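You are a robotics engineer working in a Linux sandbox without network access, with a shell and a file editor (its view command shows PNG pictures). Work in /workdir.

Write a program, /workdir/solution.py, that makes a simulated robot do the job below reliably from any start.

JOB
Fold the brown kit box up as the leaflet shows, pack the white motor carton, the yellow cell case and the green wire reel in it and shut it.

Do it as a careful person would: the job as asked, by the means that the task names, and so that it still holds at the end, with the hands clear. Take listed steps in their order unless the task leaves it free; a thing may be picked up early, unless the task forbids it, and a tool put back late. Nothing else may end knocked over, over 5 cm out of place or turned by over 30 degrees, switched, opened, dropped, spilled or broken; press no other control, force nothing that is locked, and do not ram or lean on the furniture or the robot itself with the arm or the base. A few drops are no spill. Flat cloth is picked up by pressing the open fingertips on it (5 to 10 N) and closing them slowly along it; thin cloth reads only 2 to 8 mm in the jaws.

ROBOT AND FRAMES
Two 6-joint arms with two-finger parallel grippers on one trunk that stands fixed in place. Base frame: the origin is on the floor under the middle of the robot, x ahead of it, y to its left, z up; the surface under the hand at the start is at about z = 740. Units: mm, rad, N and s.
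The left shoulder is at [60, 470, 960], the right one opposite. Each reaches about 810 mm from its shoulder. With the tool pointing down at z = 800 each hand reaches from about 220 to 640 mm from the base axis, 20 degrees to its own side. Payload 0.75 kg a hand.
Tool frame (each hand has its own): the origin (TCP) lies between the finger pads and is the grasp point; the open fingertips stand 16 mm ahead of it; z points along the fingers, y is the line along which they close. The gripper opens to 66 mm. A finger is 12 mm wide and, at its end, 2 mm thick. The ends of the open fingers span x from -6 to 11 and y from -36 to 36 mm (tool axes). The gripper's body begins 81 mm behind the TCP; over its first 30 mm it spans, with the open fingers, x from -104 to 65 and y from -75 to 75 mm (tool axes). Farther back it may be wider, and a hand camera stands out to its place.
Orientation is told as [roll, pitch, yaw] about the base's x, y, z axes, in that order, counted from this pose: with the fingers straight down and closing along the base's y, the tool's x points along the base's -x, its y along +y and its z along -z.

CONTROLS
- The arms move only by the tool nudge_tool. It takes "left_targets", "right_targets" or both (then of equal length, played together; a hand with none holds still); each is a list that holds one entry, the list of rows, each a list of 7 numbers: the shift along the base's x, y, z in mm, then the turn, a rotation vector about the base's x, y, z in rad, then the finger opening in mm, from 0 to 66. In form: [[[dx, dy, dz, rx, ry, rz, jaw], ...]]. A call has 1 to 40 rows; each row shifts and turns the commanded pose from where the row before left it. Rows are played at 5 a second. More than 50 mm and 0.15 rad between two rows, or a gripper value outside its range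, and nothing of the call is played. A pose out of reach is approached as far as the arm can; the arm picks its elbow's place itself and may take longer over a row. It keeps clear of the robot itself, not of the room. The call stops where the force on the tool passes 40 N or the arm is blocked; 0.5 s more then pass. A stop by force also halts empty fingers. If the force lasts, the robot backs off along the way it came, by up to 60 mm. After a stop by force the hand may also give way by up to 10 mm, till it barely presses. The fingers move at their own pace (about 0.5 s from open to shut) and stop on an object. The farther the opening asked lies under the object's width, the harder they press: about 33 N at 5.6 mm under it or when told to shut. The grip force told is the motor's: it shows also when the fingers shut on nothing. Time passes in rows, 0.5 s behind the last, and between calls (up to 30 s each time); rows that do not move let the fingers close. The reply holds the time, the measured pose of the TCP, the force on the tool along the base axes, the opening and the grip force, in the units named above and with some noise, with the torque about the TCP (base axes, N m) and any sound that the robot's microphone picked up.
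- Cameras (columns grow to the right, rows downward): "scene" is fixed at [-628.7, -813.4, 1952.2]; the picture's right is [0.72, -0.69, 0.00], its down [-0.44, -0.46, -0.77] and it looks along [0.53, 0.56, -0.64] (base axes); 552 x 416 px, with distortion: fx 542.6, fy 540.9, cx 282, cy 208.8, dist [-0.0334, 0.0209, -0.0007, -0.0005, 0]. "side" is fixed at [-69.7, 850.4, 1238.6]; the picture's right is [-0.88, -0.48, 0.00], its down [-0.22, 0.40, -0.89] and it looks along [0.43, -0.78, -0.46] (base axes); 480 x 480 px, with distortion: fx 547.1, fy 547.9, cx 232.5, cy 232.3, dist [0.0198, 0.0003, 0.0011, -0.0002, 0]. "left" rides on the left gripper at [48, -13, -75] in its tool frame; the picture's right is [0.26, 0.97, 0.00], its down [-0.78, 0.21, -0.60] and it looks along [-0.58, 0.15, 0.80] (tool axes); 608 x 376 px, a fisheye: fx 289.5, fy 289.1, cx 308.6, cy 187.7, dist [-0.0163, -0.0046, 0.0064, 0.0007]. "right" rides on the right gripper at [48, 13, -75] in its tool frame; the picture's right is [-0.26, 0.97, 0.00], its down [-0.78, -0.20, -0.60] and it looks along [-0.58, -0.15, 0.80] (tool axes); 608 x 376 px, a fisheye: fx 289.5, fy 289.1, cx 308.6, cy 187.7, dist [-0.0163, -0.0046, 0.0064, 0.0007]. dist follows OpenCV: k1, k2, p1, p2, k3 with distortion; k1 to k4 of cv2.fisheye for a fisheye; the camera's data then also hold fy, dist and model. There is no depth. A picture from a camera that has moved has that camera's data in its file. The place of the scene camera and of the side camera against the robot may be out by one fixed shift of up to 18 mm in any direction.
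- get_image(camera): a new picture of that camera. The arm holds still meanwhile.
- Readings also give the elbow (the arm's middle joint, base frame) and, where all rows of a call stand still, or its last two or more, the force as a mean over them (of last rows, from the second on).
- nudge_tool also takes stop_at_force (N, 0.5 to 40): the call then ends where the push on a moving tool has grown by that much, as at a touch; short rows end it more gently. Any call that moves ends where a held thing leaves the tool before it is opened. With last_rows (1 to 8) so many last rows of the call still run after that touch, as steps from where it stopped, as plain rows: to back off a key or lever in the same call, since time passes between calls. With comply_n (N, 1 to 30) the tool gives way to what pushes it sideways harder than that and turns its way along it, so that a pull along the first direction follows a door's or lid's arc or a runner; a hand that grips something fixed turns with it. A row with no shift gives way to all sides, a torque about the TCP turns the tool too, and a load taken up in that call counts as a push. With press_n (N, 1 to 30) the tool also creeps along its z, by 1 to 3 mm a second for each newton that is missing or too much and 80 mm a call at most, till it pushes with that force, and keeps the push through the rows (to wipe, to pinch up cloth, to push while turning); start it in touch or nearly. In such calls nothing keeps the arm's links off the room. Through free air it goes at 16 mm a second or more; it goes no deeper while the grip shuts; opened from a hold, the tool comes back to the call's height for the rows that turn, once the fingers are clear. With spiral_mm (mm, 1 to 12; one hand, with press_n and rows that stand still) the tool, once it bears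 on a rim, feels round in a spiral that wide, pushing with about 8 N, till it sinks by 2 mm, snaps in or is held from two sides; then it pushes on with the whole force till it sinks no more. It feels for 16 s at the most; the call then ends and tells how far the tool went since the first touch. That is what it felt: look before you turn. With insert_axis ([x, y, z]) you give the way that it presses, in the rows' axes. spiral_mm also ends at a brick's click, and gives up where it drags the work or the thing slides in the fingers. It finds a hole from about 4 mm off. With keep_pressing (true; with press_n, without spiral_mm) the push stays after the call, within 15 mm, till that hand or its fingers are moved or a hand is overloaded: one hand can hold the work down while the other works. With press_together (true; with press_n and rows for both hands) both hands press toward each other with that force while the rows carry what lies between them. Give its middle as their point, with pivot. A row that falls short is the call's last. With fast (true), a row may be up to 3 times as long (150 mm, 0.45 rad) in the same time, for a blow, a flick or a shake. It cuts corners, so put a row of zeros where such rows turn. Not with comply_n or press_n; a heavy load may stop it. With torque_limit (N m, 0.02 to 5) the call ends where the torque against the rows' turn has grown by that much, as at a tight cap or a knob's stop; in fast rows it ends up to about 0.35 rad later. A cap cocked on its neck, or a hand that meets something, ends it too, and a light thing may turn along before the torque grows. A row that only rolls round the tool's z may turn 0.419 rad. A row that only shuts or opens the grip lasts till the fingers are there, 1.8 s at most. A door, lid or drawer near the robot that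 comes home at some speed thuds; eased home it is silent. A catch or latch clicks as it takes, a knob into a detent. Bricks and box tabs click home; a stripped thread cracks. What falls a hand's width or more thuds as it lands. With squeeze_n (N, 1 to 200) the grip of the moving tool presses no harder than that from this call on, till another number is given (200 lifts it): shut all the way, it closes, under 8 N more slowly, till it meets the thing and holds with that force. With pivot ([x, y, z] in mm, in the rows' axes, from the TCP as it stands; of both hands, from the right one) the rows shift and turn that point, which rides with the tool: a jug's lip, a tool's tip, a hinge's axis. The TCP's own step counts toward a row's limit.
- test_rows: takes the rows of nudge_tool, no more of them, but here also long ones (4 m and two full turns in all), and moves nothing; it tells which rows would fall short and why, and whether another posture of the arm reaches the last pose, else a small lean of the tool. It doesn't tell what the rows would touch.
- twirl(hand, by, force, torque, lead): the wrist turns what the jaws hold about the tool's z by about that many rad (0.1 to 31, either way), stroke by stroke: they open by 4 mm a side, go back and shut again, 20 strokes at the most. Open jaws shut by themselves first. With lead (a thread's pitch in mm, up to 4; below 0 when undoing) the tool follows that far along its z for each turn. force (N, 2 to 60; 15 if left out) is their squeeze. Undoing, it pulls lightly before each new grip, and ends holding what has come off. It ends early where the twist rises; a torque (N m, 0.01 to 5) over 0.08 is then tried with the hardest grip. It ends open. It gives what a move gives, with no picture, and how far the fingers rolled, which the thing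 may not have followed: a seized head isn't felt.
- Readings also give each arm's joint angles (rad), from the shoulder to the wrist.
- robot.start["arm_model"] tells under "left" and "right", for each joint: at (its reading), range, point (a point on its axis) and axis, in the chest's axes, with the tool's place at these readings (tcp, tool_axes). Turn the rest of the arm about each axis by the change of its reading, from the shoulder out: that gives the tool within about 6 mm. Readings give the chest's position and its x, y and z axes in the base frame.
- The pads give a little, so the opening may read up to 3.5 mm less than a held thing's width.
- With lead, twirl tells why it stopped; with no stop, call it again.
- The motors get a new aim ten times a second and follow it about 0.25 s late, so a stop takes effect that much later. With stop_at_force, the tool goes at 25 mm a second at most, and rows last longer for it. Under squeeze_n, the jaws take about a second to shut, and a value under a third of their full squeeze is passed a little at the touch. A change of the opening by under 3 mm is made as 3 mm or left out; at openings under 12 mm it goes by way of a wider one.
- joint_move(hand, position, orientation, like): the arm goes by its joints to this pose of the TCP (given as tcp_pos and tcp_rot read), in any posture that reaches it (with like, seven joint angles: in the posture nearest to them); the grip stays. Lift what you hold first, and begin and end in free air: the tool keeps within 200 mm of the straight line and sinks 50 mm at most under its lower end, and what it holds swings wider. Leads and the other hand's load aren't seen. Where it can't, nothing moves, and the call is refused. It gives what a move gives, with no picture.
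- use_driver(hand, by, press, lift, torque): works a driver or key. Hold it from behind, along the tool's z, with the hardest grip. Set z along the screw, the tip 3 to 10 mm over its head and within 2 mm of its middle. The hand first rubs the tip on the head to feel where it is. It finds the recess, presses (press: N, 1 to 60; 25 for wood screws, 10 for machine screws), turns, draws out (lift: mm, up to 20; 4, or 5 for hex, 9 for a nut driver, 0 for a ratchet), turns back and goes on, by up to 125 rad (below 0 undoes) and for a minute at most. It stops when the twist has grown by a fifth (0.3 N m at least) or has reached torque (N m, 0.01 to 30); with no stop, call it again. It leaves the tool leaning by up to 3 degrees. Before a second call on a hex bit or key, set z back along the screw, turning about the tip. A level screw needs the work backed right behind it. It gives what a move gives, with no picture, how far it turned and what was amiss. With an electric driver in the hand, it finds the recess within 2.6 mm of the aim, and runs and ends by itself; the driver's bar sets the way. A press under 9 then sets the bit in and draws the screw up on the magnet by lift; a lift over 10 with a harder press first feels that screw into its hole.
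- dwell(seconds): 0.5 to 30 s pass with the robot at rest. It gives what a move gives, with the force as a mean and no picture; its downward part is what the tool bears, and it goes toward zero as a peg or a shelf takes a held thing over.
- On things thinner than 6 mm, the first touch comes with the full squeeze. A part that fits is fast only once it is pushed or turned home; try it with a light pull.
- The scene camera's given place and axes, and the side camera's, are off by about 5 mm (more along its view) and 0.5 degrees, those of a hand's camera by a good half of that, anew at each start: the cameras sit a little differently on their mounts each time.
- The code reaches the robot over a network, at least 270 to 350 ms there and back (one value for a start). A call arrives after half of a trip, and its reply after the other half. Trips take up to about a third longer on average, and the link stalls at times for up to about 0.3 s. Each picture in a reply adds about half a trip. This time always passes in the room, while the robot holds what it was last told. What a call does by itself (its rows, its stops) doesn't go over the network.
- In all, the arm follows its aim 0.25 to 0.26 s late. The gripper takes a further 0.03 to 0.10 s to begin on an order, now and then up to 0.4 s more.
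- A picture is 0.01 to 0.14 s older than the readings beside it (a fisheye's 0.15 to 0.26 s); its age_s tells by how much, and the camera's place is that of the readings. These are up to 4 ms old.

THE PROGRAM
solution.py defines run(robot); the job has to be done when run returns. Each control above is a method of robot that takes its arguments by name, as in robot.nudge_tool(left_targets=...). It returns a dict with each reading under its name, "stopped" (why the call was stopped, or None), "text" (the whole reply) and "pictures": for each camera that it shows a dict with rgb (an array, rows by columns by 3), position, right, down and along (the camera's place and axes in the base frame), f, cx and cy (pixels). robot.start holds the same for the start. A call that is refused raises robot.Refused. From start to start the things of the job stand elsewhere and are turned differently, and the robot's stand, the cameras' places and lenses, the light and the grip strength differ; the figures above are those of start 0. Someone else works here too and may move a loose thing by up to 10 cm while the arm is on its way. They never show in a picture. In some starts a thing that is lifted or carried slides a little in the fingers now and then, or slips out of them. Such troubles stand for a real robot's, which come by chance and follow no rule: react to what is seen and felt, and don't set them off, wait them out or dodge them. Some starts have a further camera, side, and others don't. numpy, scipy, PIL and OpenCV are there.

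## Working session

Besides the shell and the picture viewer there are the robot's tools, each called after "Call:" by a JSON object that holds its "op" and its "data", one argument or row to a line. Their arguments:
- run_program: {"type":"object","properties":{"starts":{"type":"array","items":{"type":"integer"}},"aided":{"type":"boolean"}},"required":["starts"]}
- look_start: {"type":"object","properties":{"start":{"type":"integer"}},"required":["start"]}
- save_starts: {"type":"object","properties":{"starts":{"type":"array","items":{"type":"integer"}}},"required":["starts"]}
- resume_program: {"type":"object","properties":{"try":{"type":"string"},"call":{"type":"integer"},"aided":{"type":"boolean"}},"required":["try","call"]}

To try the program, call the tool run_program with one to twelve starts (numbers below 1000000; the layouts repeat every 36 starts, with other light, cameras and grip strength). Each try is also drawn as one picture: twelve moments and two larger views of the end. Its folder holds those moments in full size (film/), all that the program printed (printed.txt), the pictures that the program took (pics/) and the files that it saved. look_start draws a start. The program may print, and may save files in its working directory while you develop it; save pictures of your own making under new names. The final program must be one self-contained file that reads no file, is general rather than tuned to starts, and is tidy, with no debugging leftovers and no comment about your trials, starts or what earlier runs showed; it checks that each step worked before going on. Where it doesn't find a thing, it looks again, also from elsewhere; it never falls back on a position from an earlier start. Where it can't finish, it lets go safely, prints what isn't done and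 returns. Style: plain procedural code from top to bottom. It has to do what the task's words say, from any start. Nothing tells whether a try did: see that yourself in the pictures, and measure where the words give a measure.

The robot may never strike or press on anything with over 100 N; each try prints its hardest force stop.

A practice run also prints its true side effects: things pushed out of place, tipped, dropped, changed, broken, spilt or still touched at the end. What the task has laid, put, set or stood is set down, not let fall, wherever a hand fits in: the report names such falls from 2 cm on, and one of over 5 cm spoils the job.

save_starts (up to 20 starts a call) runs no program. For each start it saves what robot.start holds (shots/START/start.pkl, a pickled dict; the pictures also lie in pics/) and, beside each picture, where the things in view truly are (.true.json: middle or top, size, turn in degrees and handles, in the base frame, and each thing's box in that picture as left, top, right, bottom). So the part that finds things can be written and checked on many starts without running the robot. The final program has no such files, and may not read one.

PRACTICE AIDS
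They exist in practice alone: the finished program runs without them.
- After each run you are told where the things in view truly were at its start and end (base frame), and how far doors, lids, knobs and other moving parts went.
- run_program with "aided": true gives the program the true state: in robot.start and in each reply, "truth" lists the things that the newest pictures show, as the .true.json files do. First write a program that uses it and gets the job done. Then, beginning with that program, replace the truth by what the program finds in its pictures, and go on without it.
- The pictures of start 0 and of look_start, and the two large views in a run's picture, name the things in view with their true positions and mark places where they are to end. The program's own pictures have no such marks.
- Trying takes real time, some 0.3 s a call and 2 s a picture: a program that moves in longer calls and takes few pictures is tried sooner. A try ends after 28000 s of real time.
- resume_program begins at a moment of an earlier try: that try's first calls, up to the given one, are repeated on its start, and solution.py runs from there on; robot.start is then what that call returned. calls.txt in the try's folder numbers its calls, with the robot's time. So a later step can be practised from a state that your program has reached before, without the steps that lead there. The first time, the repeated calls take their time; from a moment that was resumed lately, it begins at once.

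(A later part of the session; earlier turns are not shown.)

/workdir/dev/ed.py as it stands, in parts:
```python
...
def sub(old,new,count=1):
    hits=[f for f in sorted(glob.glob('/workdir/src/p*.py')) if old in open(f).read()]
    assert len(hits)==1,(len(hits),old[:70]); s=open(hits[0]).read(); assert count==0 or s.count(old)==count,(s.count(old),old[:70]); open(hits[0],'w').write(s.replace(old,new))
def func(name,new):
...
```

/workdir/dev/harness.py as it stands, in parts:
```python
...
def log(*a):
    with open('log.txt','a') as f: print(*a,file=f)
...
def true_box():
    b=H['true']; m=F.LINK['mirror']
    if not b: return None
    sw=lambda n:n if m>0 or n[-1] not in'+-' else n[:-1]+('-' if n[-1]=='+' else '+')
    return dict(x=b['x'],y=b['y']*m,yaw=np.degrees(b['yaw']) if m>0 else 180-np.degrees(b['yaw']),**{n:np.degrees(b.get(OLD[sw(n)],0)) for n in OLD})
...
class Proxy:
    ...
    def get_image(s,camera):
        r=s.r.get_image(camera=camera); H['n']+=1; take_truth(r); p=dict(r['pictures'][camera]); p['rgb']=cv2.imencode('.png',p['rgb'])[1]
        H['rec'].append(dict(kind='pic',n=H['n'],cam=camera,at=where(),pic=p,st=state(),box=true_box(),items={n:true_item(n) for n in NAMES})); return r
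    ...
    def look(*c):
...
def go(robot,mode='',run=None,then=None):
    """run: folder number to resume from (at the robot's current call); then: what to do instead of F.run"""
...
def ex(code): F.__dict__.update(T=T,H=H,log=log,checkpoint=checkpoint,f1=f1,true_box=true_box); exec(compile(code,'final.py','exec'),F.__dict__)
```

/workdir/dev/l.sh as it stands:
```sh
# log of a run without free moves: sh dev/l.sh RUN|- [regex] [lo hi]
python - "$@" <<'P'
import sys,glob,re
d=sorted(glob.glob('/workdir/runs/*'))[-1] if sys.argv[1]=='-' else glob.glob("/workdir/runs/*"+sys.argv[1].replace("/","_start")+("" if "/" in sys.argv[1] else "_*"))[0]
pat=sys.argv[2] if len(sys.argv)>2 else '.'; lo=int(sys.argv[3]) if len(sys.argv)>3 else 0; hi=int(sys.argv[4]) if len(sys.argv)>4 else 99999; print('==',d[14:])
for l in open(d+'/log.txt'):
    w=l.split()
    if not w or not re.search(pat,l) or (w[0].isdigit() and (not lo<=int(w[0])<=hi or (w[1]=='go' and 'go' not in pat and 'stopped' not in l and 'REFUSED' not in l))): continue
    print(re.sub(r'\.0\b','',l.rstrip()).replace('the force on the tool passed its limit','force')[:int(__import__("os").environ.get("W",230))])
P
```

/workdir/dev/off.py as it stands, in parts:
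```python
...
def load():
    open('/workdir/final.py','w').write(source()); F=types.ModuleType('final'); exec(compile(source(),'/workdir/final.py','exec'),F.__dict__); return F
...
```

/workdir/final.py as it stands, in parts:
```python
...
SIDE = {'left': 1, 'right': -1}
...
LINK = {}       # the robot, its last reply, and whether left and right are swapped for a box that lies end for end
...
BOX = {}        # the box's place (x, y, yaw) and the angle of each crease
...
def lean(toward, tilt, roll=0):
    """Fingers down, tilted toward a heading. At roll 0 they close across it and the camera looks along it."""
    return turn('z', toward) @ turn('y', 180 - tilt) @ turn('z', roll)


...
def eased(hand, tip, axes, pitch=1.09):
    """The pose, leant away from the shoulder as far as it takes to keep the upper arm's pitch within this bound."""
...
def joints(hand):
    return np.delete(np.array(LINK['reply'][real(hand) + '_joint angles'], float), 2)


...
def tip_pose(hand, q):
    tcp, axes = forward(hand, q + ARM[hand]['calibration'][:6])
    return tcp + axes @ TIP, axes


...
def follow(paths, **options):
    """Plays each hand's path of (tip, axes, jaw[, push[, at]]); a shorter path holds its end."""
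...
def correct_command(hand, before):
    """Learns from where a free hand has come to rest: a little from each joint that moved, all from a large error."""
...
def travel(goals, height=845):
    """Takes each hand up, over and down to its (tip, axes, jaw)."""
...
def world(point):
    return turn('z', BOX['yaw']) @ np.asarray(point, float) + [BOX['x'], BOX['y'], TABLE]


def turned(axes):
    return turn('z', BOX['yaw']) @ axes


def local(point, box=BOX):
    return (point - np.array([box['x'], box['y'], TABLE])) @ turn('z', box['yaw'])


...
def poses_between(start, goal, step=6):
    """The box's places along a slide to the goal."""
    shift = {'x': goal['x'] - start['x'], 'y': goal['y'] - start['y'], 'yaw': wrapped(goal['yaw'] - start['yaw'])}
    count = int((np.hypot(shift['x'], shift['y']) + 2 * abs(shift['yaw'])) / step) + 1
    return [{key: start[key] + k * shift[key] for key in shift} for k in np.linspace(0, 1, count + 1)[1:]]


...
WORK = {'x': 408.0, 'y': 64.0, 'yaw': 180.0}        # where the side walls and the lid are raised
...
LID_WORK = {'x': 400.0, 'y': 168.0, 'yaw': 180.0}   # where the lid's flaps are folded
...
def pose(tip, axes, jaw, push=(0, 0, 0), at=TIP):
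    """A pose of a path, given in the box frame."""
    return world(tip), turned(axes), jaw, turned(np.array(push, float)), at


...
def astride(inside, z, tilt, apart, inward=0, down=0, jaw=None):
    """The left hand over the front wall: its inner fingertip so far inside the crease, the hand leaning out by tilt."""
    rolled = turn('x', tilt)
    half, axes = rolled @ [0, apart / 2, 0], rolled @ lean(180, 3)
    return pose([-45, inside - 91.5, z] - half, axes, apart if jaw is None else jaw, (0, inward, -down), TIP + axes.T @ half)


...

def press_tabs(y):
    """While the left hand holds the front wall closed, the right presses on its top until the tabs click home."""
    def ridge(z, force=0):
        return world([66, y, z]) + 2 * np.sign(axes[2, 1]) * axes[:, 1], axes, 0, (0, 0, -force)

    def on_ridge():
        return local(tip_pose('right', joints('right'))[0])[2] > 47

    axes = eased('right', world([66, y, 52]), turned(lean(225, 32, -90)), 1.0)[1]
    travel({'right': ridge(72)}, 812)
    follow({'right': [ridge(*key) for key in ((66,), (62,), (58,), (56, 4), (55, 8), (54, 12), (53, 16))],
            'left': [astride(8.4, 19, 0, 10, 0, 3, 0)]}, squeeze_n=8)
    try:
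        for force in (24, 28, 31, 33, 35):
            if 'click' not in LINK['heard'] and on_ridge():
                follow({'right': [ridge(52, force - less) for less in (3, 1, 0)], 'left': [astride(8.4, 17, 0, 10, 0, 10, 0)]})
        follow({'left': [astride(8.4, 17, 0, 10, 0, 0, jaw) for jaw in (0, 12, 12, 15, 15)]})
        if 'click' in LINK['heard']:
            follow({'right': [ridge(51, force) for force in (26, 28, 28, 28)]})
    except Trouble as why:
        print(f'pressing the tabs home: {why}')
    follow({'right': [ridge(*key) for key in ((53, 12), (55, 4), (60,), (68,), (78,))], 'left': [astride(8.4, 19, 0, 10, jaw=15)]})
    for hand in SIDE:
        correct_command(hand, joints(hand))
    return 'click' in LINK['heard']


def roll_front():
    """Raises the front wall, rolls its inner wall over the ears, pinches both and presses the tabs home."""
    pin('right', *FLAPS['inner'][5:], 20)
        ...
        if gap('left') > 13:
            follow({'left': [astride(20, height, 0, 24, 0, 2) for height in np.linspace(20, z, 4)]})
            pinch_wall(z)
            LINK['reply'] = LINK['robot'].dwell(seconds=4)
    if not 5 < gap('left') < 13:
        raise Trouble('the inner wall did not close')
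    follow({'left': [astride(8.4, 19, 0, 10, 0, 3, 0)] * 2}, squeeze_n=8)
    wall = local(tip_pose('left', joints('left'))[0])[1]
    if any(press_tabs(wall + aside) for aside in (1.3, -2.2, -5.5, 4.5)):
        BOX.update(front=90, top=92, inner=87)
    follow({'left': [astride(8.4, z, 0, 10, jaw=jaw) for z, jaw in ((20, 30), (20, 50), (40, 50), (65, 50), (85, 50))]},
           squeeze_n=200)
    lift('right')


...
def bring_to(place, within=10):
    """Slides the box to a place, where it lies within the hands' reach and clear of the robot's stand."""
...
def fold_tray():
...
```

```bash
cd /workdir; W=420 sh dev/l.sh 101/16 "." 300 400 | cut -c1-420; for s in 19 20 21 22 23 24 25 26 47; do W=300 sh dev/l.sh 101/$s "press_tabs|LOOK \('front',\)" | sed 's/r\[[^]]*\]//g'; done
```

```text
== 101_start16
test says every row is in reach
    left [-18.8 -0.6 -2.5 67.4 -12.6 -22.5] [-0.6 0.8 4.5] [-1.9 -3.5 -2.8]
    right [-42.2 -4.7 4.5 82.6 17.8 -52.4] [2.8 -1.4 -1.4] [-3.8 -5.6 4.8]
    left [-17.7 -0.6 -2.5 67.4 -12.5 -22.6] [-0.5 0.8 4.5] [-1.9 -3.6 -2.8]
    right [-42.4 -5.9 6.8 83.6 18.6 -51.2] [2.9 -1.5 -1.4] [-4.4 -6.6 4.5]
301 LOOK ('back ear-',) [424 43.4 181.6] err [0.5 -4.5 -0.6] side+=92/89 fear+=91/89 bear+=91/88 side-=92/92? fear-=91/89 bear-=89/0?
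305 pin:883 r [-0.3 24.2 3.1] d[-0.3 -0.8 0.1] r[0.1 1 0.8] F[-7 -10 20] g0
308 GLANCE left moved [0.7 -0.1 -0] err [0.4 0.5 -0.6]
312 start_flap:904 l [0.9 -160.7 3.4] d[0.9 1.3 -0.1] r[0.3 -0.3 0.4] F[0 -15 6] g64.6
314 start_flap:909 l [1.4 -159 17.2] d[1.4 -2.7 -4.2] r[0.4 -0.8 1.2] F[5 -24 16] g50.9
316 start_flap:915 l [-0.6 -171.5 31.9] d[-0.6 0 0.2] r[0.2 0.2 -0] F[-6 6 -4] g65.6
320 roll_front:1042 l [-45.6 -75.7 40.4] d[-0.6 0.1 -0.5] r[0.1 0.2 0.1] F[5 -5 5] g42.6
322 roll_front:1042 l [-43.6 -78.4 22.8] d[1.4 4.1 1.5] r[0.8 0.2 0] F[8 -6 4] g22.7
324 pinch_wall:994 l [-43.3 -82 22.2] d[1.7 6.1 2.2] r[0.6 0.4 -0.3] F[-6 8 -2] g15
326 roll_front:1044 r [2.6 25.3 79.9] d[1.9 0.4 1.9] r[-0.2 -0.2 -0.2] F[1 1 -4] g0
328 roll_front:1052 l [-44.4 -87 21.8] d[0.6 1.1 2.8] r[0.4 0.2 -0.2] F[4 -3 8] g9.6
332 press_tabs:1007 l [-44.4 -89.9 19.2] d[0.6 -1.8 0.2] r[0 -0.1 -0.2] F[-0 -1 9] g9 | r [67.9 -82.1 44.2] d[3.1 4.8 -9.8] r[0.8 -0.9 -0.9] F[-1 4 13] g0
334 press_tabs:1013 l [-43.9 -89.4 16] d[1.1 -1.3 -1] r[-0 -0.2 -0.1] F[5 -3 4] g15.7
336 press_tabs:1018 l [-43.1 -89.6 17] d[1.9 -1.5 -2] r[-0 -0.4 -0] F[-2 3 0] g15.4 | r [66.4 -86.8 80.3] d[1.6 0 1.3] r[-0.4 -0.1 -0] F[0 2 -4] g0
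340 press_tabs:1007 l [-42.9 -90.5 15.4] d[2.1 -2.4 -3.6] r[-0.4 -0.5 -0.1] F[0 -2 4] g9.6 | r [65.7 -89.7 55.5] d[0.9 0.6 1.4] r[-0.3 -0.4 -0.6] F[0 2 17] g0
342 press_tabs:1012 l [-43.8 -90.9 14.9] d[1.2 -2.8 -2.1] r[-0.3 -0.3 -0.1] F[0 -0 13] g8.6 | r [66.2 -89.8 54] d[1.4 0.6 0.9] r[-0.3 -0.9 -0.7] F[1 2 27] g0
344 press_tabs:1012 l [-43.4 -90.5 14.4] d[1.6 -2.4 -2.6] r[-0.3 -0.3 -0.2] F[-0 0 13] g8.6 | r [66.4 -89.9 54.4] d[1.6 0.5 1.3] r[-0.3 -1 -0.8] F[5 17 31] g0
346 press_tabs:1012 l [-43 -90.9 13.4] d[2 -2.8 -3.6] r[-0.3 -0.3 -0.2] F[1 0 13] g8.6 | r [66.3 -89.4 53.6] d[1.5 1 0.6] r[-0 -1.1 -0.9] F[5 18 33] g0
348 press_tabs:1012 l [-43 -90.9 12.3] d[2 -2.8 -4.7] r[-0.3 -0.3 -0.2] F[-1 1 -1] g8.6 | r [64 -89.6 55] d[-0.8 0.8 2] r[-0.4 -0.8 -1.2] F[-3 -8 0] g0 stopped in row 3 (right hand): force at 40 N (the reading ['heard: click, click']
350 press_tabs:1018 l [-45.8 -88.5 18.6] d[-0.8 -0.4 -0.4] r[-0.1 -0.1 0] F[-1 -1 -4] g14.7 | r [67.6 -90.3 78.1] d[2.8 0.1 -0.9] r[0.2 -0.4 0.2] F[-3 -8 -3] g0
352 roll_front:1056 l [-44.5 -87.6 86.8] d[0.5 0.5 1.8] r[0.1 0 -0.4] F[0 -1 -5] g49.6
354 roll_front:1058 r [65.4 -90.8 138] d[0.6 -0.5 -1.1] r[-0.1 0 0.4] F[2 2 -4] g0
362 LOOK ('front',) [424.7 44.3 181.6] err [0.8 -4.4 -0.7] front=92/90 top=83/80 inner=97/100 side+=92/91 fear+=91/90 bear+=91/88 side-=92/92? fear-=91/90 bear-=89/89?
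366 take_front_wall:1077 l [50.7 -86.4 21.6] d[0.7 1.6 -0.4] r[0.2 0 -0.3] F[-1 -1 5] g8.6
368 slide_tray:1113 l [50.6 -87 22.3] d[0.6 1 0.3] r[-0 -0.3 -0.1] F[-4 6 -5] g8.6
370 leave_front_wall:1084 l [50.1 -88.1 84.3] d[0.1 -0.1 -0.7] r[0 0.1 -0.4] F[1 -1 -6] g27.8
374 LOOK () [398.9 170.9 180.6] err [1 -4.8 -0.5] front=92/90 top=83/78 inner=97/101 side+=92/91 fear+=91/90 bear+=91/88 side-=92/92 fear-=91/90 bear-=89/89
378 pin:883 l [-65.9 233.7 5.3] d[0.1 0.7 2.3] r[-0.3 0.7 -0.6] F[0 1 22] g0
381 GLANCE right moved [4.1 2.9 -0.5] err [4 2.6 -1]
385 start_flap:904 r [90 279.2 4.3] d[-4.1 1.2 0.8] r[0.1 0.8 0.5] F[12 3 4] g58.2
387 start_flap:909 r [81 281.6 10.7] d[-10.8 3.6 -4.3] r[-0.3 2 0.5] F[7 3 9] g40.6
389 let_go:1322 l [-61.3 237.1 72.5] d[2.7 1.8 -0.5] r[-0.1 -0.2 -0.4] F[-3 4 -4] g12.2
391 let_go:1322 r [91.6 278.3 84.4] d[-0.2 0.3 -0.7] r[0 0.1 0.1] F[1 1 -5] g52.5
399 LOOK ('wing+',) [400.5 171.8 180.9] err [1.8 -4.8 -0.7] front=92/90 top=83/78 inner=97/101 side+=92/91 fear+=91/90 bear+=91/88 wing+=6/0 side-=92/92 fear-=91/90 bear-=89/89
wall 929 t 1626.2
== 101_start19
427 press_tabs:1007 l [-45.5 -89.6 20.1] d[-0.5 -1.5 1.1]  F[-2 1 9] g8.7 | r [65.2 -88.3 54] d[0.4 0.3 -0.1]  F[1 2 17] g0
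429 press_tabs:1012 l [-44.8 -89.5 14.3] d[0.2 -1.4 -2.7]  F[-1 1 10] g9.3 | r [65.8 -87.8 51.6] d[1 0.8 -1.4]  F[1 9 26] g0  ['heard: click, click']
431 press_tabs:1013 l [-47.2 -89.3 15.9] d[-2.2 -1.2 -1.1]  F[-4 3 -3] g15.2
433 press_tabs:1015 r [66.2 -88.4 50.1] d[1.4 0.2 -2]  F[-3 -5 32] g0
435 press_tabs:1018 l [-47.3 -89.7 18.3] d[-2.3 -1.6 -0.7]  F[-2 0 -4] g15.2 | r [64.8 -85.8 78.5] d[-0 2.8 -0.6]  F[0 2 -3] g0
447 LOOK ('front',) [428.6 46.3 180.6] err [-0.3 -2.7 -0.4] front=91/89 top=88/91 inner=92/88 side+=93/90 fear+=91/90 bear+=90/88 side-=93/91? fear-=91/90 bear-=89/89?
== 101_start20
387 press_tabs:1007 l [-44.8 -87.7 21.6] d[0.2 0.4 2.6]  F[0 -0 11] g8.4 | r [67.6 -86.4 53.9] d[2.8 0.5 -0.1]  F[1 4 18] g0
389 press_tabs:1012 l [-44.9 -87.6 17.9] d[0.1 0.5 0.9]  F[-1 2 12] g8.7 | r [67.1 -85.8 53] d[2.3 1.1 -0]  F[5 11 24] g0
391 press_tabs:1012 l [-44.8 -87.2 17.4] d[0.2 0.9 0.4]  F[-3 2 11] g8.7 | r [66.8 -85.9 54.1] d[2 1 1]  F[6 13 29] g0
393 press_tabs:1012 l [-44.7 -87.3 15.2] d[0.3 0.8 -1.8]  F[-3 4 8] g9.1 | r [67 -85.1 51.8] d[2.2 1.8 -1.2]  F[5 16 33] g0  ['heard: click, click']
395 press_tabs:1013 l [-45.3 -87.8 17.4] d[-0.3 0.3 0.4]  F[-2 1 -4] g15.2
397 press_tabs:1015 r [67.7 -86.7 51.3] d[2.9 0.2 -0.8]  F[2 6 32] g0
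399 press_tabs:1018 l [-45.4 -87.7 21.6] d[-0.4 0.4 2.6]  F[-2 2 -4] g15.2 | r [65.9 -87.1 79.8] d[1.1 -0.2 0.7]  F[0 2 -4] g0
411 LOOK ('front',) [431.7 39.7 180.6] err [4.3 2.6 -0.1] front=90/89 top=91/90 inner=85/89 side+=94/91 fear+=91/90 bear+=89/88 side-=92/92? fear-=90/90 bear-=88/89?
== 101_start21
402 press_tabs:1007 l [-46.3 -90 21.1] d[-1.3 -1.9 2.1]  F[0 -0 10] g8.5 | r [65.5 -88.7 54.3] d[0.7 0.2 0.3]  F[3 7 16] g0
404 press_tabs:1012 l [-46.7 -89.6 20.3] d[-1.7 -1.5 3.3]  F[-2 3 14] g8.8 | r [66 -89 53.7] d[1.2 -0.1 0.6]  F[0 4 26] g0
406 press_tabs:1012 l [-46.8 -90.2 19.8] d[-1.8 -2.1 2.8]  F[-2 2 13] g8.8 | r [66 -89 53.7] d[1.2 -0.1 0.6]  F[-1 -2 31] g0
408 press_tabs:1012 l [-46.7 -90 17.1] d[-1.7 -1.9 0.1]  F[-1 2 10] g9.2 | r [65.5 -87.9 52] d[0.7 1 -1.1]  F[4 11 32] g0  ['heard: click, click']
410 press_tabs:1013 l [-46.5 -88.3 19] d[-1.5 -0.2 2]  F[-2 0 -5] g15.1
412 press_tabs:1015 r [66.2 -89 52.2] d[1.4 -0 0.1]  F[4 11 30] g0
414 press_tabs:1018 l [-47.1 -87.5 21.1] d[-2.1 0.6 2.1]  F[0 -1 -4] g15.1 | r [64 -89.9 83.9] d[-0.8 -1 4.8]  F[1 2 -4] g0
426 LOOK ('front',) [437.9 42.2 180.5] err [0.2 2.8 0.3] front=90/89 top=92/90 inner=85/89 side+=92/91 fear+=89/90 bear+=88/88 side-=92/92? fear-=90/90 bear-=88/88?
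== 101_start22
431 press_tabs:1007 l [-45.9 -88 19.7] d[-0.9 0.1 0.7]  F[6 -4 11] g8.6 | r [64.6 -85.1 53.1] d[-0.2 2.4 -1]  F[2 6 16] g0
433 press_tabs:1012 l [-46.8 -87.5 17.6] d[-1.8 0.6 0.6]  F[1 -1 13] g8.8 | r [64.7 -84.3 50.8] d[-0.1 3.3 -2.3]  F[4 12 25] g0
435 press_tabs:1012 l [-46.4 -87.7 16.5] d[-1.4 0.4 -0.5]  F[1 -1 12] g8.8 | r [65.1 -85.4 51.1] d[0.3 2.1 -2]  F[-4 -7 32] g0
437 press_tabs:1012 l [-46.5 -87.7 14.9] d[-1.5 0.4 -2.1]  F[0 1 9] g9 | r [65.2 -84.5 49.8] d[0.4 3.1 -3.2]  F[1 6 33] g0  ['heard: click, click']
439 press_tabs:1013 l [-47.6 -87.2 19.8] d[-2.6 0.9 2.8]  F[-5 5 -4] g14.9
441 press_tabs:1015 r [65.4 -83.9 48.6] d[0.6 3.7 -3.5]  F[3 7 30] g0
443 press_tabs:1018 l [-46.8 -88.9 22.9] d[-1.8 -0.8 3.9]  F[1 -1 -4] g14.9 | r [66.1 -86.2 78] d[1.3 1.4 -1]  F[-0 0 -5] g0
455 LOOK ('front',) [444.5 42.6 181.5] err [-10.1 0.9 -0.1] front=91/89 top=87/91 inner=93/89 side+=93/91 fear+=90/90 bear+=90/88 side-=91/92? fear-=90/90 bear-=89/89?
== 101_start23
403 press_tabs:1007 l [-45.5 -88.2 22.2] d[-0.5 -0.1 3.2]  F[0 0 10] g8.5 | r [67.1 -87.3 52.9] d[2.3 1.3 -1.2]  F[1 5 17] g0
405 press_tabs:1012 l [-44.6 -89.4 14.5] d[0.4 -1.3 -2.5]  F[3 -1 8] g9.2 | r [67.2 -88 52.5] d[2.4 0.7 -0.6]  F[-0 0 27] g0
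407 press_tabs:1012 l [-45 -90.5 13.5] d[0 -2.4 -3.5]  F[3 -3 8] g9 | r [67.1 -87.8 52] d[2.3 0.9 -1.1]  F[0 3 32] g0
409 press_tabs:1012 l [-45.1 -90.4 11.4] d[-0.1 -2.3 -5.6]  F[-1 -0 4] g9.2 | r [67.3 -87 51] d[2.5 1.6 -2]  F[3 13 33] g0  ['heard: click, click']
411 press_tabs:1013 l [-48.1 -87.4 21.7] d[-3.1 0.7 4.7]  F[-7 5 -3] g15.1
413 press_tabs:1015 r [66.7 -87.7 50.8] d[1.9 1 -1.2]  F[2 4 30] g0
415 press_tabs:1018 l [-47.7 -88.2 22.2] d[-2.7 -0.1 3.2]  F[-4 3 -5] g15.1 | r [64.3 -89.1 84.9] d[-0.5 -0.4 5.9]  F[-1 -2 -4] g0
427 LOOK ('front',) [425.6 54.2 182.3] err [7.5 -5.8 -1.4] front=92/89 top=80/92 inner=101/88 side+=94/91 fear+=91/90 bear+=91/88 side-=92/92? fear-=90/90 bear-=89/89?
== 101_start24
338 press_tabs:1007 l [-46.2 -89.1 20.9] d[-1.2 -1 1.9]  F[-1 1 8] g8.5 | r [65.8 -87.9 53.9] d[1 0.1 -0.2]  F[1 3 16] g0
340 press_tabs:1012 l [-45.9 -89.4 18.2] d[-0.9 -1.3 1.2]  F[-0 -0 12] g8.8 | r [66 -87.6 52.5] d[1.2 0.4 -0.5]  F[3 6 25] g0
342 press_tabs:1012 l [-45.9 -89.4 18.2] d[-0.9 -1.3 1.2]  F[1 -1 12] g8.8 | r [66 -87.9 53.4] d[1.2 0.1 0.4]  F[3 10 30] g0
344 press_tabs:1012 l [-45.2 -89.4 14.5] d[-0.2 -1.3 -2.5]  F[2 -2 9] g9.2 | r [66.5 -87.3 51.2] d[1.7 0.7 -1.8]  F[1 6 34] g0  ['heard: click, click']
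346 press_tabs:1013 l [-47 -88.4 20.9] d[-2 -0.3 3.9]  F[-4 4 -4] g15.1
348 press_tabs:1015 r [66.6 -87.5 50.8] d[1.8 0.5 -1.3]  F[3 9 31] g0
350 press_tabs:1018 l [-45.5 -88.6 23] d[-0.5 -0.5 4]  F[2 -3 -4] g15.1 | r [65.3 -89 82] d[0.5 -1 3]  F[0 1 -4] g0
362 LOOK ('front',) [429 40.7 180.6] err [4.6 5 0.8] front=92/89 top=90/91 inner=89/88 side+=92/91 fear+=91/90 bear+=90/88 side-=92/92? fear-=91/90 bear-=89/89?
== 101_start25
413 press_tabs:1007 l [-46.2 -89.1 20.1] d[-1.2 -1 1.1]  F[0 -0 9] g8.6 | r [65.1 -86.6 54.2] d[0.3 0.6 0.1]  F[1 5 15] g0
415 press_tabs:1012 l [-44.5 -89.7 13.2] d[0.5 -1.6 -3.8]  F[0 -0 7] g9.1 | r [65.7 -86.6 53.3] d[0.9 0.6 0.3]  F[2 9 25] g0
417 press_tabs:1012 l [-44.3 -89.7 12.6] d[0.7 -1.6 -4.4]  F[-1 0 7] g9 | r [65.7 -86.5 52.4] d[0.9 0.7 -0.7]  F[1 4 31] g0
419 press_tabs:1012 l [-43.9 -90 10.5] d[1.1 -1.9 -6.5]  F[-3 3 5] g9.1 | r [65.5 -84.9 50.3] d[0.7 2.3 -2.7]  F[5 16 32] g0  ['heard: click, click']
421 press_tabs:1013 l [-47 -87.5 20.9] d[-2 0.6 3.9]  F[1 -1 -3] g15.2
423 press_tabs:1015 r [66.1 -86.5 50.4] d[1.2 0.7 -1.7]  F[5 16 29] g0
425 press_tabs:1018 l [-47.9 -87.7 23.1] d[-2.9 0.4 4.1]  F[-5 4 -4] g15.2 | r [64.5 -87.8 79.6] d[-0.3 -0.6 0.5]  F[1 2 -5] g0
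437 LOOK ('front',) [434.4 49.2 180.4] err [2.3 -3.1 -0.2] front=91/89 top=87/93 inner=94/86 side+=90/91 fear+=90/90 bear+=88/88 side-=92/92? fear-=90/90 bear-=88/88?
== 101_start26
334 press_tabs:1007 l [-45.5 -89.1 21.2] d[-0.5 -1 2.2]  F[5 -4 10] g8.6 | r [65.4 -88.3 54.7] d[0.6 0.1 0.7]  F[7 14 18] g0
336 press_tabs:1012 l [-45.5 -89 17.5] d[-0.5 -0.9 0.5]  F[-4 1 14] g9 | r [64.8 -87.9 53.4] d[0 0.5 0.3]  F[0 -1 28] g0
338 press_tabs:1012 l [-45.4 -89.1 16.7] d[-0.4 -1 -0.3]  F[-2 3 12] g9 | r [65.1 -88 53.3] d[0.3 0.4 0.2]  F[2 7 33] g0
340 press_tabs:1012 l [-45.6 -88.9 14.6] d[-0.6 -0.8 -2.4]  F[-3 4 8] g9 | r [65.2 -87.1 51.6] d[0.4 1.3 -1.5]  F[5 13 33] g0  ['heard: click, click']
342 press_tabs:1013 l [-45.2 -89.2 17.2] d[-0.2 -1.1 0.2]  F[-0 1 -5] g15.4
344 press_tabs:1015 r [65 -88.2 51.5] d[0.2 0.2 -0.6]  F[-1 1 33] g0
346 press_tabs:1018 l [-46 -88.7 20.7] d[-1 -0.6 1.7]  F[-5 4 -5] g15.4 | r [65.6 -89.9 79.2] d[0.7 -1.5 0.1]  F[1 -0 -4] g0
358 LOOK ('front',) [432.6 45.7 179.6] err [4.6 -3.4 -0.3] front=92/89 top=89/92 inner=100/88 side+=93/91 fear+=91/90 bear+=90/88 side-=93/92? fear-=91/90 bear-=89/89?
== 101_start47
298 press_tabs:1007 l [-46.3 -89.1 20.9] d[-1.3 -1 1.9]  F[-1 -1 10] g8.6 | r [65.8 -86.8 54.3] d[1 0.6 0.3]  F[5 11 17] g0
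300 press_tabs:1012 l [-45.8 -90 17.2] d[-0.8 -1.9 0.2]  F[2 -1 13] g8.9 | r [65.2 -87.2 53.2] d[0.4 0.2 0.2]  F[5 12 27] g0
302 press_tabs:1012 l [-45.7 -90.1 16.1] d[-0.7 -2 -0.9]  F[3 -1 11] g8.9 | r [65.3 -87.9 53.4] d[0.5 -0.5 0.3]  F[6 15 31] g0
304 press_tabs:1012 l [-45.9 -89.9 14.6] d[-0.9 -1.8 -2.4]  F[0 0 9] g9 | r [65.6 -87.4 51.9] d[0.8 -0 -1.2]  F[5 13 34] g0  ['heard: click, click']
306 press_tabs:1013 l [-47 -88.9 18.3] d[-2 -0.8 1.3]  F[-4 3 -4] g15
308 press_tabs:1015 r [65.4 -87.5 51] d[0.6 -0.1 -1]  F[2 3 31] g0
310 press_tabs:1018 l [-46.2 -89.3 23.3] d[-1.2 -1.2 4.3]  F[-2 2 -3] g15 | r [64.7 -87.8 80.5] d[-0.1 -0.4 1.4]  F[-1 -1 -4] g0
322 LOOK ('front',) [431.3 48.5 180.9] err [2.7 -3.1 -0.1] front=92/90 top=89/94 inner=89/86 side+=90/91 fear+=89/90 bear+=89/88 side-=93/92? fear-=91/90 bear-=89/89?
```

```bash
cd /workdir/dev; cp -r ../src src_ctx16; cat ed.py; cat > /tmp/e.py <<'E'
from ed import *
func('press_tabs','''def press_tabs(y):
    """While the left hand holds the front wall closed, the right presses on its top. Tells whether the tabs are home."""
    def ridge(z, force=0):
        return world([66, y, z]) + 2 * np.sign(axes[2, 1]) * axes[:, 1], axes, 0, (0, 0, -force)

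    def on_ridge():
        return local(tip_pose('right', joints('right'))[0])[2] > 47

    axes, home = eased('right', world([66, y, 52]), turned(lean(225, 32, -90)), 1.0)[1], False
    travel({'right': ridge(72)}, 812)
    follow({'right': [ridge(*key) for key in ((66,), (62,), (58,), (56, 4), (55, 8), (54, 12), (53, 16))],
            'left': [astride(8.4, 19, 0, 10, 0, 3, 0)]}, squeeze_n=8)
    try:
        for force in (24, 28, 31, 33, 35):
            if 'click' not in LINK['heard'] and on_ridge():
                follow({'right': [ridge(52, force - less) for less in (3, 1, 0)],
                        'left': [astride(8.4, 17, 0, 10, 0, 10, 0)]})
        follow({'left': [astride(8.4, 17, 0, 10, 0, 0, jaw) for jaw in (0, 12, 12, 15, 15)]})
        if 'click' in LINK['heard']:    # the tabs have only begun to enter: they go all the way once the wall is let go
            follow({'right': [ridge(51, force) for force in (23, 26, 28, 28, 28)]})
            home = True
    except Trouble as why:
        print(f'pressing the tabs home: {why}')
    follow({'right': [ridge(*key) for key in ((53, 12), (55, 4), (60,), (68,), (78,))],
            'left': [astride(8.4, 19, 0, 10, jaw=15)]})
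    for hand in SIDE:
        correct_command(hand, joints(hand))
    return home
''')
sub('''    if any(press_tabs(wall + aside) for aside in (1.3, -2.2, -5.5, 4.5)):
        BOX.update(front=90, top=92, inner=87)
''','''    for y in wall + np.array([1.3, -2.2, -5.5, 4.5]):
        if press_tabs(y) or 'click' in LINK['heard'] and press_tabs(y):
            BOX.update(front=90, top=92, inner=87)
            break
''')
E
PYTHONPATH=. python /tmp/e.py; cat > ../solution.py <<'E'
import sys; sys.path.insert(0,'/workdir/dev')
import harness
code='''
fold_tray()
bring_to(LID_WORK)
bring_to(WORK)
bring_to(LID_WORK)
'''
def run(robot): harness.go(robot,'',('101',301), lambda: harness.ex(code))
E
python -c "import off; off.load()"
```

```text
import glob
def sub(old,new,count=1):
    hits=[f for f in sorted(glob.glob('/workdir/src/p*.py')) if old in open(f).read()]
    assert len(hits)==1,(len(hits),old[:70]); s=open(hits[0]).read(); assert count==0 or s.count(old)==count,(s.count(old),old[:70]); open(hits[0],'w').write(s.replace(old,new))
def func(name,new):
    import re
    for f in sorted(glob.glob('/workdir/src/p*.py')):
        s=open(f).read(); m=re.search(r'^def '+name+r'\(.*?(?=^\S|\Z)',s[:],re.S|re.M)
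        if m:
            a=s.index('def '+name+'(') if s.startswith('def '+name+'(') else s.index('\ndef '+name+'(')+1; r=re.search(r'\n(?=\S)',s[a:]); b=a+r.end() if r else len(s)
            tail='\n\n\n' if r else '\n\n'
            open(f,'w').write(s[:a]+(new.strip('\n')+tail if new.strip() else '')+s[b:]); return
    raise KeyError(name)
```

Call:
{"op": "resume_program", "data": {
  "try": "101_start16",
  "call": 301,
  "aided": true
}}

```text
start 16: the program ran to its end; ended at 752 s after 103 calls; force stops 0; side effects: none; picture: runs/102_start16/film.png
truly, at the start (base frame, mm): brown kit box middle [477.0, 26.0, 741.0], turned -178.0 degrees; white motor carton middle [307.0, 267.0, 755.0], turned 98.0 degrees; brown kit box inside top [477.0, 25.0, 743.0], turned -178.0 degrees; yellow cell case middle [329.0, -467.0, 751.0], turned 97.0 degrees; green wire reel middle [425.0, 259.0, 754.0], turned 21.0 degrees; brown kit box right back ear middle [369.0, -92.0, 741.0], turned to 0.0 degrees (shut 90.0, open 0.0); brown kit box right lid wing middle [382.0, -207.0, 741.0], turned to 0.0 degrees (shut 90.0, open 0.0); brown kit box right front ear middle [362.0, 141.0, 741.0], turned to -0.0 degrees (shut 90.0, open 0.0); brown kit box back wall middle [480.0, -90.0, 741.0], turned to -0.0 degrees (shut 90.0, open 0.0); brown kit box right side middle [366.0, 23.0, 741.0], turned to 0.0 degrees (shut 90.0, open 0.0); brown kit box lid middle [483.0, -201.0, 741.0], turned to 0.0 degrees (shut 90.0, open 0.0); brown kit box front wall middle [473.0, 143.0, 741.0], turned to -0.0 degrees (shut 90.0, open 0.0); brown kit box wall top middle [473.0, 171.0, 741.0], turned to -0.0 degrees (shut 90.0, open 0.0); brown kit box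 inner wall middle [472.0, 198.0, 741.0], turned to 0.0 degrees (shut 90.0, open 0.0); brown kit box lid flap middle [487.0, -307.0, 741.0], turned to 0.0 degrees (shut 90.0, open 0.0); brown kit box left lid wing middle [585.0, -201.0, 741.0], turned to 0.0 degrees (shut 90.0, open 0.0)
truly, at the end (base frame, mm): brown kit box middle [398.0, 172.0, 742.0], turned -179.0 degrees; white motor carton middle [309.0, 376.0, 755.0], turned 151.0 degrees; brown kit box inside top [398.0, 170.0, 743.0], turned -179.0 degrees; yellow cell case middle [329.0, -467.0, 751.0], turned 97.0 degrees; green wire reel middle [434.0, 375.0, 754.0], turned 51.0 degrees; brown kit box wall top middle [397.0, 261.0, 791.0], turned to 84.9 degrees (shut 90.0, open 0.0); brown kit box front wall middle [397.0, 264.0, 766.0], turned to 89.4 degrees (shut 90.0, open 0.0); brown kit box inner wall middle [397.0, 257.0, 767.0], turned to 94.2 degrees (shut 90.0, open 0.0); brown kit box left front ear middle [454.0, 261.0, 765.0], turned to 89.6 degrees (shut 90.0, open 0.0); brown kit box right front ear middle [340.0, 260.0, 766.0], turned to 89.6 degrees (shut 90.0, open 0.0); brown kit box left side middle [484.0, 173.0, 766.0], turned to 91.5 degrees (shut 90.0, open 0.0); brown kit box lid flap middle [401.0, -162.0, 742.0], turned to 0.3 degrees (shut 90.0, open 0.0); brown kit box right side middle [311.0, 171.0, 766.0], turned to 89.4 degrees (shut 90.0, open 0.0); brown kit box left back ear middle [457.0, 84.0, 765.0], turned to 88.7 degrees (shut 90.0, open 0.0); brown kit box right back ear middle [340.0, 82.0, 766.0], turned to 87.9 degrees (shut 90.0, open 0.0); brown kit box lid middle [400.0, -55.0, 741.0], turned to 0.2 degrees (shut 90.0, open 0.0)
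truly, parts that move: brown kit box right back ear turns from 90 (shut) to 0 (open) degrees: 0 at the start, -72.6 to 154.5 on the way, 87.9 at the end; brown kit box right lid wing turns from 90 (shut) to 0 (open) degrees: 0 at the start, 0 to 0.2 on the way, 0.2 at the end; brown kit box right front ear turns from 90 (shut) to 0 (open) degrees: -0 at the start, -72.6 to 154.9 on the way, 89.6 at the end; brown kit box back wall turns from 90 (shut) to 0 (open) degrees: -0 at the start, -2 to 1.3 on the way, -0.2 at the end; brown kit box right side turns from 90 (shut) to 0 (open) degrees: 0 at the start, 0 to 159.1 on the way, 89.4 at the end; brown kit box lid turns from 90 (shut) to 0 (open) degrees: 0 at the start, -0.2 to 2.1 on the way, 0.2 at the end; brown kit box front wall turns from 90 (shut) to 0 (open) degrees: -0 at the start, -5.5 to 90.7 on the way, 89.4 at the end; brown kit box wall top turns from 90 (shut) to 0 (open) degrees: -0 at the start, -0 to 91.6 on the way, 84.9 at the end
```

```bash
cd /workdir; W=300 sh dev/l.sh 102/16 "press_tabs|LOOK|slide" | sed 's/r\[[^]]*\]//g'; for s in 19 20 22 23 25 47; do W=100 sh dev/l.sh 101/$s "LOOK" | grep -o "^[0-9]* LOOK ([^)]*)\|top=[0-9/]*" | grep top | tr '\n' ' '; echo; done
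```

```text
== 102_start16
334 press_tabs:1007 l [-45.4 -90.3 18.6] d[-0.4 -2.2 -0.4]  F[2 -1 10] g8.6 | r [66.7 -88.3 54.6] d[1.9 0.9 0.5]  F[2 5 18] g0
336 press_tabs:1012 l [-45.4 -90.8 16] d[-0.4 -2.7 -1]  F[1 -0 11] g9 | r [66.1 -84.8 43.1] d[1.3 4.4 -9.9]  F[1 6 26] g0
338 press_tabs:1014 l [-45.7 -88.6 18.9] d[-0.7 -0.5 1.9]  F[-1 2 -3] g15
340 press_tabs:1020 l [-45 -88.8 19.4] d[0 -0.7 0.4]  F[-2 2 -4] g14.4 | r [64.3 -89.7 79] d[-0.5 -0.5 -0.1]  F[0 1 -4] g0
344 press_tabs:1007 l [-45.2 -90.5 17.3] d[-0.2 -2.4 -1.7]  F[2 -3 4] g8.6 | r [65.1 -92.6 54.8] d[0.3 0.1 0.8]  F[1 4 18] g0
346 press_tabs:1012 l [-45.5 -90.7 16.5] d[-0.5 -2.6 -0.5]  F[0 -2 14] g9 | r [65.3 -92.9 54.2] d[0.5 -0.2 1.1]  F[3 9 26] g0
348 press_tabs:1012 l [-45.8 -90.5 16.5] d[-0.8 -2.4 -0.5]  F[2 -1 13] g9 | r [65.8 -93.5 53.5] d[1 -0.8 0.5]  F[-2 -0 32] g0
350 press_tabs:1012 l [-45.8 -90.4 15] d[-0.8 -2.3 -2]  F[-1 0 11] g9 | r [66.1 -92.2 51.7] d[1.3 0.5 -1.4]  F[1 5 33] g0  ['heard: click, click']
352 press_tabs:1014 l [-46.9 -89.5 16] d[-1.9 -1.4 -1]  F[-1 1 -4] g15
354 press_tabs:1016 r [65.5 -92.2 51.4] d[0.7 0.5 -0.7]  F[1 5 32] g0
356 press_tabs:1020 l [-47.5 -88.9 19.2] d[-2.5 -0.8 0.2]  F[-5 5 -4] g15 | r [65.3 -94.9 80.7] d[0.5 -2.2 1.7]  F[0 2 -5] g0
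368 LOOK ('front',) [417.6 45.8 180.3] err [0.4 -4.3 -0.7] front=92/89 top=84/90 inner=94/89 side+=92/89 fear+=91/90 bear+=91/88 side-=92/92? fear-=91/90 bear-=89/89?
374 slide_tray:1118 l [50.2 -88.2 20.9] d[0.2 -0.2 -1.1]  F[-4 5 -5] g8.6
380 LOOK () [400.6 172.6 181] err [0.9 -4.6 -0.5] front=92/89 top=84/88 inner=94/91 side+=92/89 fear+=91/90 bear+=91/88 side-=92/92 fear-=91/90 bear-=89/89
386 slide_tray:1118 l [50.8 -87.7 21.4] d[0.8 0.3 -0.6]  F[3 -6 2] g8.6
392 LOOK () [408.7 67.5 180.3] err [0.6 -4.7 -0.5] front=92/89 top=84/87 inner=94/92 side+=92/89 fear+=91/90 bear+=91/88? side-=92/92 fear-=91/90 bear-=89/89?
398 slide_tray:1118 l [50.5 -87.9 21.3] d[0.5 0.1 -0.7]  F[-4 6 -4] g8.6
404 LOOK () [398.2 172.2 180.6] err [0.9 -4.7 -0.6] front=92/89 top=84/85 inner=94/94 side+=92/89 fear+=91/90 bear+=91/88 side-=92/92 fear-=91/90 bear-=89/89
top=88/91 top=88/89 top=88/89 top=88/89 top=88/89 top=88/87 top=88/84 top=88/82 top=88/82 top=88/82 top=88/82 top=88/82 top=88/82 top=88/84 
top=91/90 top=91/89 top=91/88 top=91/88 top=91/88 top=91/87 top=91/84 top=91/82 top=91/82 top=91/82 top=91/82 top=91/82 top=91/82 top=91/82 top=91/88 
top=87/91 top=87/89 top=87/89 top=87/88 top=87/88 top=87/86 top=87/84 top=87/82 top=87/82 top=87/82 top=87/82 top=87/82 top=87/82 top=87/88 
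top=80/92 top=80/90 top=80/89 top=80/89 top=80/89 top=80/87 top=80/85 top=80/83 top=80/83 top=80/83 top=80/83 top=80/83 top=80/83 top=80/86 
top=87/93 top=87/91 top=87/91 top=87/91 top=87/91 top=87/89 top=87/87 top=87/85 top=87/85 top=87/85 top=87/85 top=87/85 top=87/85 top=87/86 
top=89/94 top=89/92 top=89/91 top=89/91 top=89/91 top=89/89 top=89/86 top=89/84 top=89/84 top=89/84 top=89/84 top=89/84 top=89/84 top=89/88 
```

```bash
cd /workdir; tail -3 runs/102_start16/calls.txt; cat > solution.py <<'E'
import sys; sys.path.insert(0,'/workdir/dev')
import harness
code='''
def TT(tag):
    LINK['robot'].get_image('scene'); t=true_box(); log('   T',tag,' '.join(f'{t[n]:.1f}' for n in ('front','top','inner')))
def slide(goal, squeeze=12, down=0, z=22):
    hand='left'; tilt=26
    def on(zz,jaw=0,d=0): return pose([50,-88,zz], lean(180,tilt), jaw, (0,0,-d))
    travel({hand: on(75,36)})
    follow({hand: [on(zz,jaw) for zz,jaw in ((58,36),(z+18,36),(z+6,34),(z,20),*[(z,0)]*5)]}, squeeze_n=squeeze)
    TT('pinched')
    path=[on(z,0,down)]*2
    for place in poses_between(dict(BOX), goal, 14):
        BOX.update(place); path.append(on(z,0,down))
    follow({hand: path+path[-1:]})
    TT('slid')
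    follow({hand: [on(zz,28) for zz in (z,z,z,z+18,60,85)]}, squeeze_n=200)
    TT('left')
    look()
for k,(sq,down,z) in enumerate(((12,0,22),(12,5,22),(6,0,22),(6,5,22),(12,0,36),(6,3,36))):
    log('variant',sq,down,z)
    slide(LID_WORK if k%2==0 else WORK, sq, down, z)
'''
def run(robot): harness.go(robot,'',('102',368), lambda: harness.ex(code))
E
```

```text
402 750.4 s nudge_tool
403 750.8 s get_image
404 751.3 s get_image
```

Call:
{"op": "resume_program", "data": {
  "try": "102_start16",
  "call": 368,
  "aided": true
}}

```text
start 16: the program ran to its end; ended at 830 s after 90 calls; force stops 0; side effects: none; picture: runs/103_start16/film.png
truly, at the start (base frame, mm): brown kit box middle [477.0, 26.0, 741.0], turned -178.0 degrees; white motor carton middle [307.0, 267.0, 755.0], turned 98.0 degrees; brown kit box inside top [477.0, 25.0, 743.0], turned -178.0 degrees; yellow cell case middle [329.0, -467.0, 751.0], turned 97.0 degrees; green wire reel middle [425.0, 259.0, 754.0], turned 21.0 degrees; brown kit box right back ear middle [369.0, -92.0, 741.0], turned to 0.0 degrees (shut 90.0, open 0.0); brown kit box right lid wing middle [382.0, -207.0, 741.0], turned to 0.0 degrees (shut 90.0, open 0.0); brown kit box right front ear middle [362.0, 141.0, 741.0], turned to -0.0 degrees (shut 90.0, open 0.0); brown kit box back wall middle [480.0, -90.0, 741.0], turned to -0.0 degrees (shut 90.0, open 0.0); brown kit box right side middle [366.0, 23.0, 741.0], turned to 0.0 degrees (shut 90.0, open 0.0); brown kit box lid middle [483.0, -201.0, 741.0], turned to 0.0 degrees (shut 90.0, open 0.0); brown kit box front wall middle [473.0, 143.0, 741.0], turned to -0.0 degrees (shut 90.0, open 0.0); brown kit box wall top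 middle [473.0, 171.0, 741.0], turned to -0.0 degrees (shut 90.0, open 0.0); brown kit box inner wall middle [472.0, 198.0, 741.0], turned to 0.0 degrees (shut 90.0, open 0.0); brown kit box lid flap middle [487.0, -307.0, 741.0], turned to 0.0 degrees (shut 90.0, open 0.0); brown kit box left lid wing middle [585.0, -201.0, 741.0], turned to 0.0 degrees (shut 90.0, open 0.0)
truly, at the end (base frame, mm): brown kit box middle [408.0, 68.0, 742.0], turned -179.0 degrees; white motor carton middle [309.0, 376.0, 755.0], turned 151.0 degrees; brown kit box inside top [408.0, 66.0, 743.0], turned -179.0 degrees; yellow cell case middle [329.0, -467.0, 751.0], turned 97.0 degrees; green wire reel middle [434.0, 375.0, 754.0], turned 51.0 degrees; brown kit box wall top middle [407.0, 157.0, 791.0], turned to 79.8 degrees (shut 90.0, open 0.0); brown kit box lid flap middle [412.0, -266.0, 742.0], turned to 0.3 degrees (shut 90.0, open 0.0); brown kit box front wall middle [407.0, 160.0, 766.0], turned to 89.5 degrees (shut 90.0, open 0.0); brown kit box inner wall middle [407.0, 153.0, 768.0], turned to 99.3 degrees (shut 90.0, open 0.0); brown kit box lid middle [411.0, -159.0, 741.0], turned to 0.0 degrees (shut 90.0, open 0.0); brown kit box right front ear middle [350.0, 156.0, 766.0], turned to 89.6 degrees (shut 90.0, open 0.0); brown kit box left front ear middle [464.0, 157.0, 765.0], turned to 89.6 degrees (shut 90.0, open 0.0); brown kit box left lid wing middle [512.0, -161.0, 742.0], turned to 0.3 degrees (shut 90.0, open 0.0); brown kit box right lid wing middle [310.0, -164.0, 742.0], turned to 0.2 degrees (shut 90.0, open 0.0); brown kit box left side middle [494.0, 69.0, 766.0], turned to 91.5 degrees (shut 90.0, open 0.0); brown kit box back wall middle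 [409.0, -48.0, 742.0], turned to -0.1 degrees (shut 90.0, open 0.0)
truly, parts that move: brown kit box right back ear turns from 90 (shut) to 0 (open) degrees: 0 at the start, 0 to 88.2 on the way, 87.8 at the end; brown kit box right lid wing turns from 90 (shut) to 0 (open) degrees: 0 at the start, 0 to 0.2 on the way, 0.2 at the end; brown kit box right front ear turns from 90 (shut) to 0 (open) degrees: -0 at the start, -0 to 90.1 on the way, 89.6 at the end; brown kit box back wall turns from 90 (shut) to 0 (open) degrees: -0 at the start, -1.4 to 0.2 on the way, -0.1 at the end; brown kit box right side turns from 90 (shut) to 0 (open) degrees: 0 at the start, 0 to 91.6 on the way, 89.4 at the end; brown kit box lid turns from 90 (shut) to 0 (open) degrees: 0 at the start, -0.2 to 0.2 on the way, 0 at the end; brown kit box front wall turns from 90 (shut) to 0 (open) degrees: -0 at the start, -1 to 90.7 on the way, 89.5 at the end; brown kit box wall top turns from 90 (shut) to 0 (open) degrees: -0 at the start, -0 to 91.6 on the way, 79.8 at the end
```

```bash
cd /workdir; W=170 sh dev/l.sh - "variant| T |LOOK|slide|Trace|Error" | sed 's/r\[[^]]*\]//g'
```

```text
== 103_start16
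variant 12 0 22
372 slide:8 l [51.5 -87.4 19.9] d[1.5 0.6 -2.1]  F[-1 3 3] g8.6
   T pinched 89.5 90.2 90.4
375 slide:13 l [51.1 -87.4 21.9] d[1.1 0.6 -0.1]  F[-4 6 -6] g8.6
   T slid 89.5 89.8 90.8
378 slide:15 l [49.3 -87.9 82.4] d[-0.7 0.1 -2.6]  F[0 -1 -5] g27.8
   T left 89.4 88.1 91.1
383 LOOK () [400.1 172.6 181.1] err [1 -4.7 -0.5] front=92/89 top=84/88 inner=94/91 side+=92/89 fear+=91/90 bear+=91/88 side-=92/92 fear-=91/90 bear-=89/89
variant 12 5 22
387 slide:8 l [51.4 -87.6 21.3] d[1.4 0.4 -0.7]  F[-1 1 4] g8.6
   T pinched 89.5 88.1 92.4
390 slide:13 l [50.5 -89.1 20.9] d[0.5 -1.1 -1.1]  F[3 -8 6] g8.6
   T slid 89.5 88.1 92.5
393 slide:15 l [49.8 -85.9 84.6] d[-0.2 2.1 -0.4]  F[0 -2 -4] g27.8
   T left 89.4 86.3 92.9
398 LOOK () [408.7 69.4 181] err [0.5 -4.7 -0.5] front=92/89 top=84/86 inner=94/93 side+=92/89 fear+=91/90 bear+=91/88? side-=92/92 fear-=91/90 bear-=89/89?
variant 6 0 22
402 slide:8 l [50.3 -87.1 20.4] d[0.3 0.9 -1.6]  F[1 1 5] g9.3
   T pinched 89.5 86.3 94.2
405 slide:13 l [50.4 -87.9 20.7] d[0.4 0.1 -1.3]  F[-4 6 -4] g9.3
   T slid 89.5 86.3 94.2
408 slide:15 l [49.3 -87.2 84] d[-0.7 0.8 -1]  F[1 -1 -5] g28.2
   T left 89.4 84.7 94.5
413 LOOK () [399.4 172.3 180.4] err [0.7 -4.7 -0.5] front=92/89 top=84/85 inner=94/94 side+=92/89 fear+=91/90 bear+=91/88 side-=92/92 fear-=91/90 bear-=89/89
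variant 6 5 22
417 slide:8 l [51.6 -87.6 19.7] d[1.6 0.4 -2.3]  F[-1 -0 3] g8.6
   T pinched 89.6 84.7 95.8
420 slide:13 l [50.5 -91 18.5] d[0.5 -3 -3.5]  F[4 -7 4] g8.6
   T slid 89.6 84.7 95.8
423 slide:15 l [49.3 -86.3 84.6] d[-0.7 1.7 -0.4]  F[1 -1 -6] g27.8
   T left 89.5 83 96.1
428 LOOK () [409.7 70.4 181] err [0.1 -4.7 -0.6] front=92/90 top=84/83 inner=94/96 side+=92/89 fear+=91/90 bear+=91/88? side-=92/92 fear-=91/90 bear-=89/89?
variant 12 0 36
432 slide:8 l [51.1 -88.3 34.2] d[1.1 -0.3 -1.8]  F[0 -1 4] g9
   T pinched 89.6 82.9 97.6
435 slide:13 l [51.1 -88.4 35.9] d[1.1 -0.4 -0.1]  F[-4 4 -5] g9
   T slid 89.6 82.8 97.6
438 slide:15 l [49.1 -89.2 85] d[-0.9 -1.2 0]  F[1 -1 -6] g27.8
   T left 89.5 81.4 97.7
443 LOOK () [400.1 172.4 180.7] err [0.8 -4.6 -0.4] front=92/90 top=84/81 inner=94/98 side+=92/89 fear+=91/90 bear+=91/88 side-=92/92 fear-=91/90 bear-=89/89
variant 6 3 36
447 slide:8 l [50.9 -87.1 35.3] d[0.9 0.9 -0.7]  F[-0 -1 5] g9
   T pinched 89.6 81.3 99.1
450 slide:13 l [51.2 -88 34.2] d[1.2 0 -1.8]  F[3 -7 4] g9
   T slid 89.6 81.3 99.1
453 slide:15 l [50.3 -84.9 83.4] d[0.3 3.1 -1.6]  F[2 -0 -6] g27.8
   T left 89.5 79.8 99.3
458 LOOK () [408.2 68.1 180.7] err [0.1 -4.5 -0.5] front=92/90 top=84/80 inner=94/99 side+=92/89 fear+=91/90 bear+=91/88? side-=92/92 fear-=91/90 bear-=89/89?
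```

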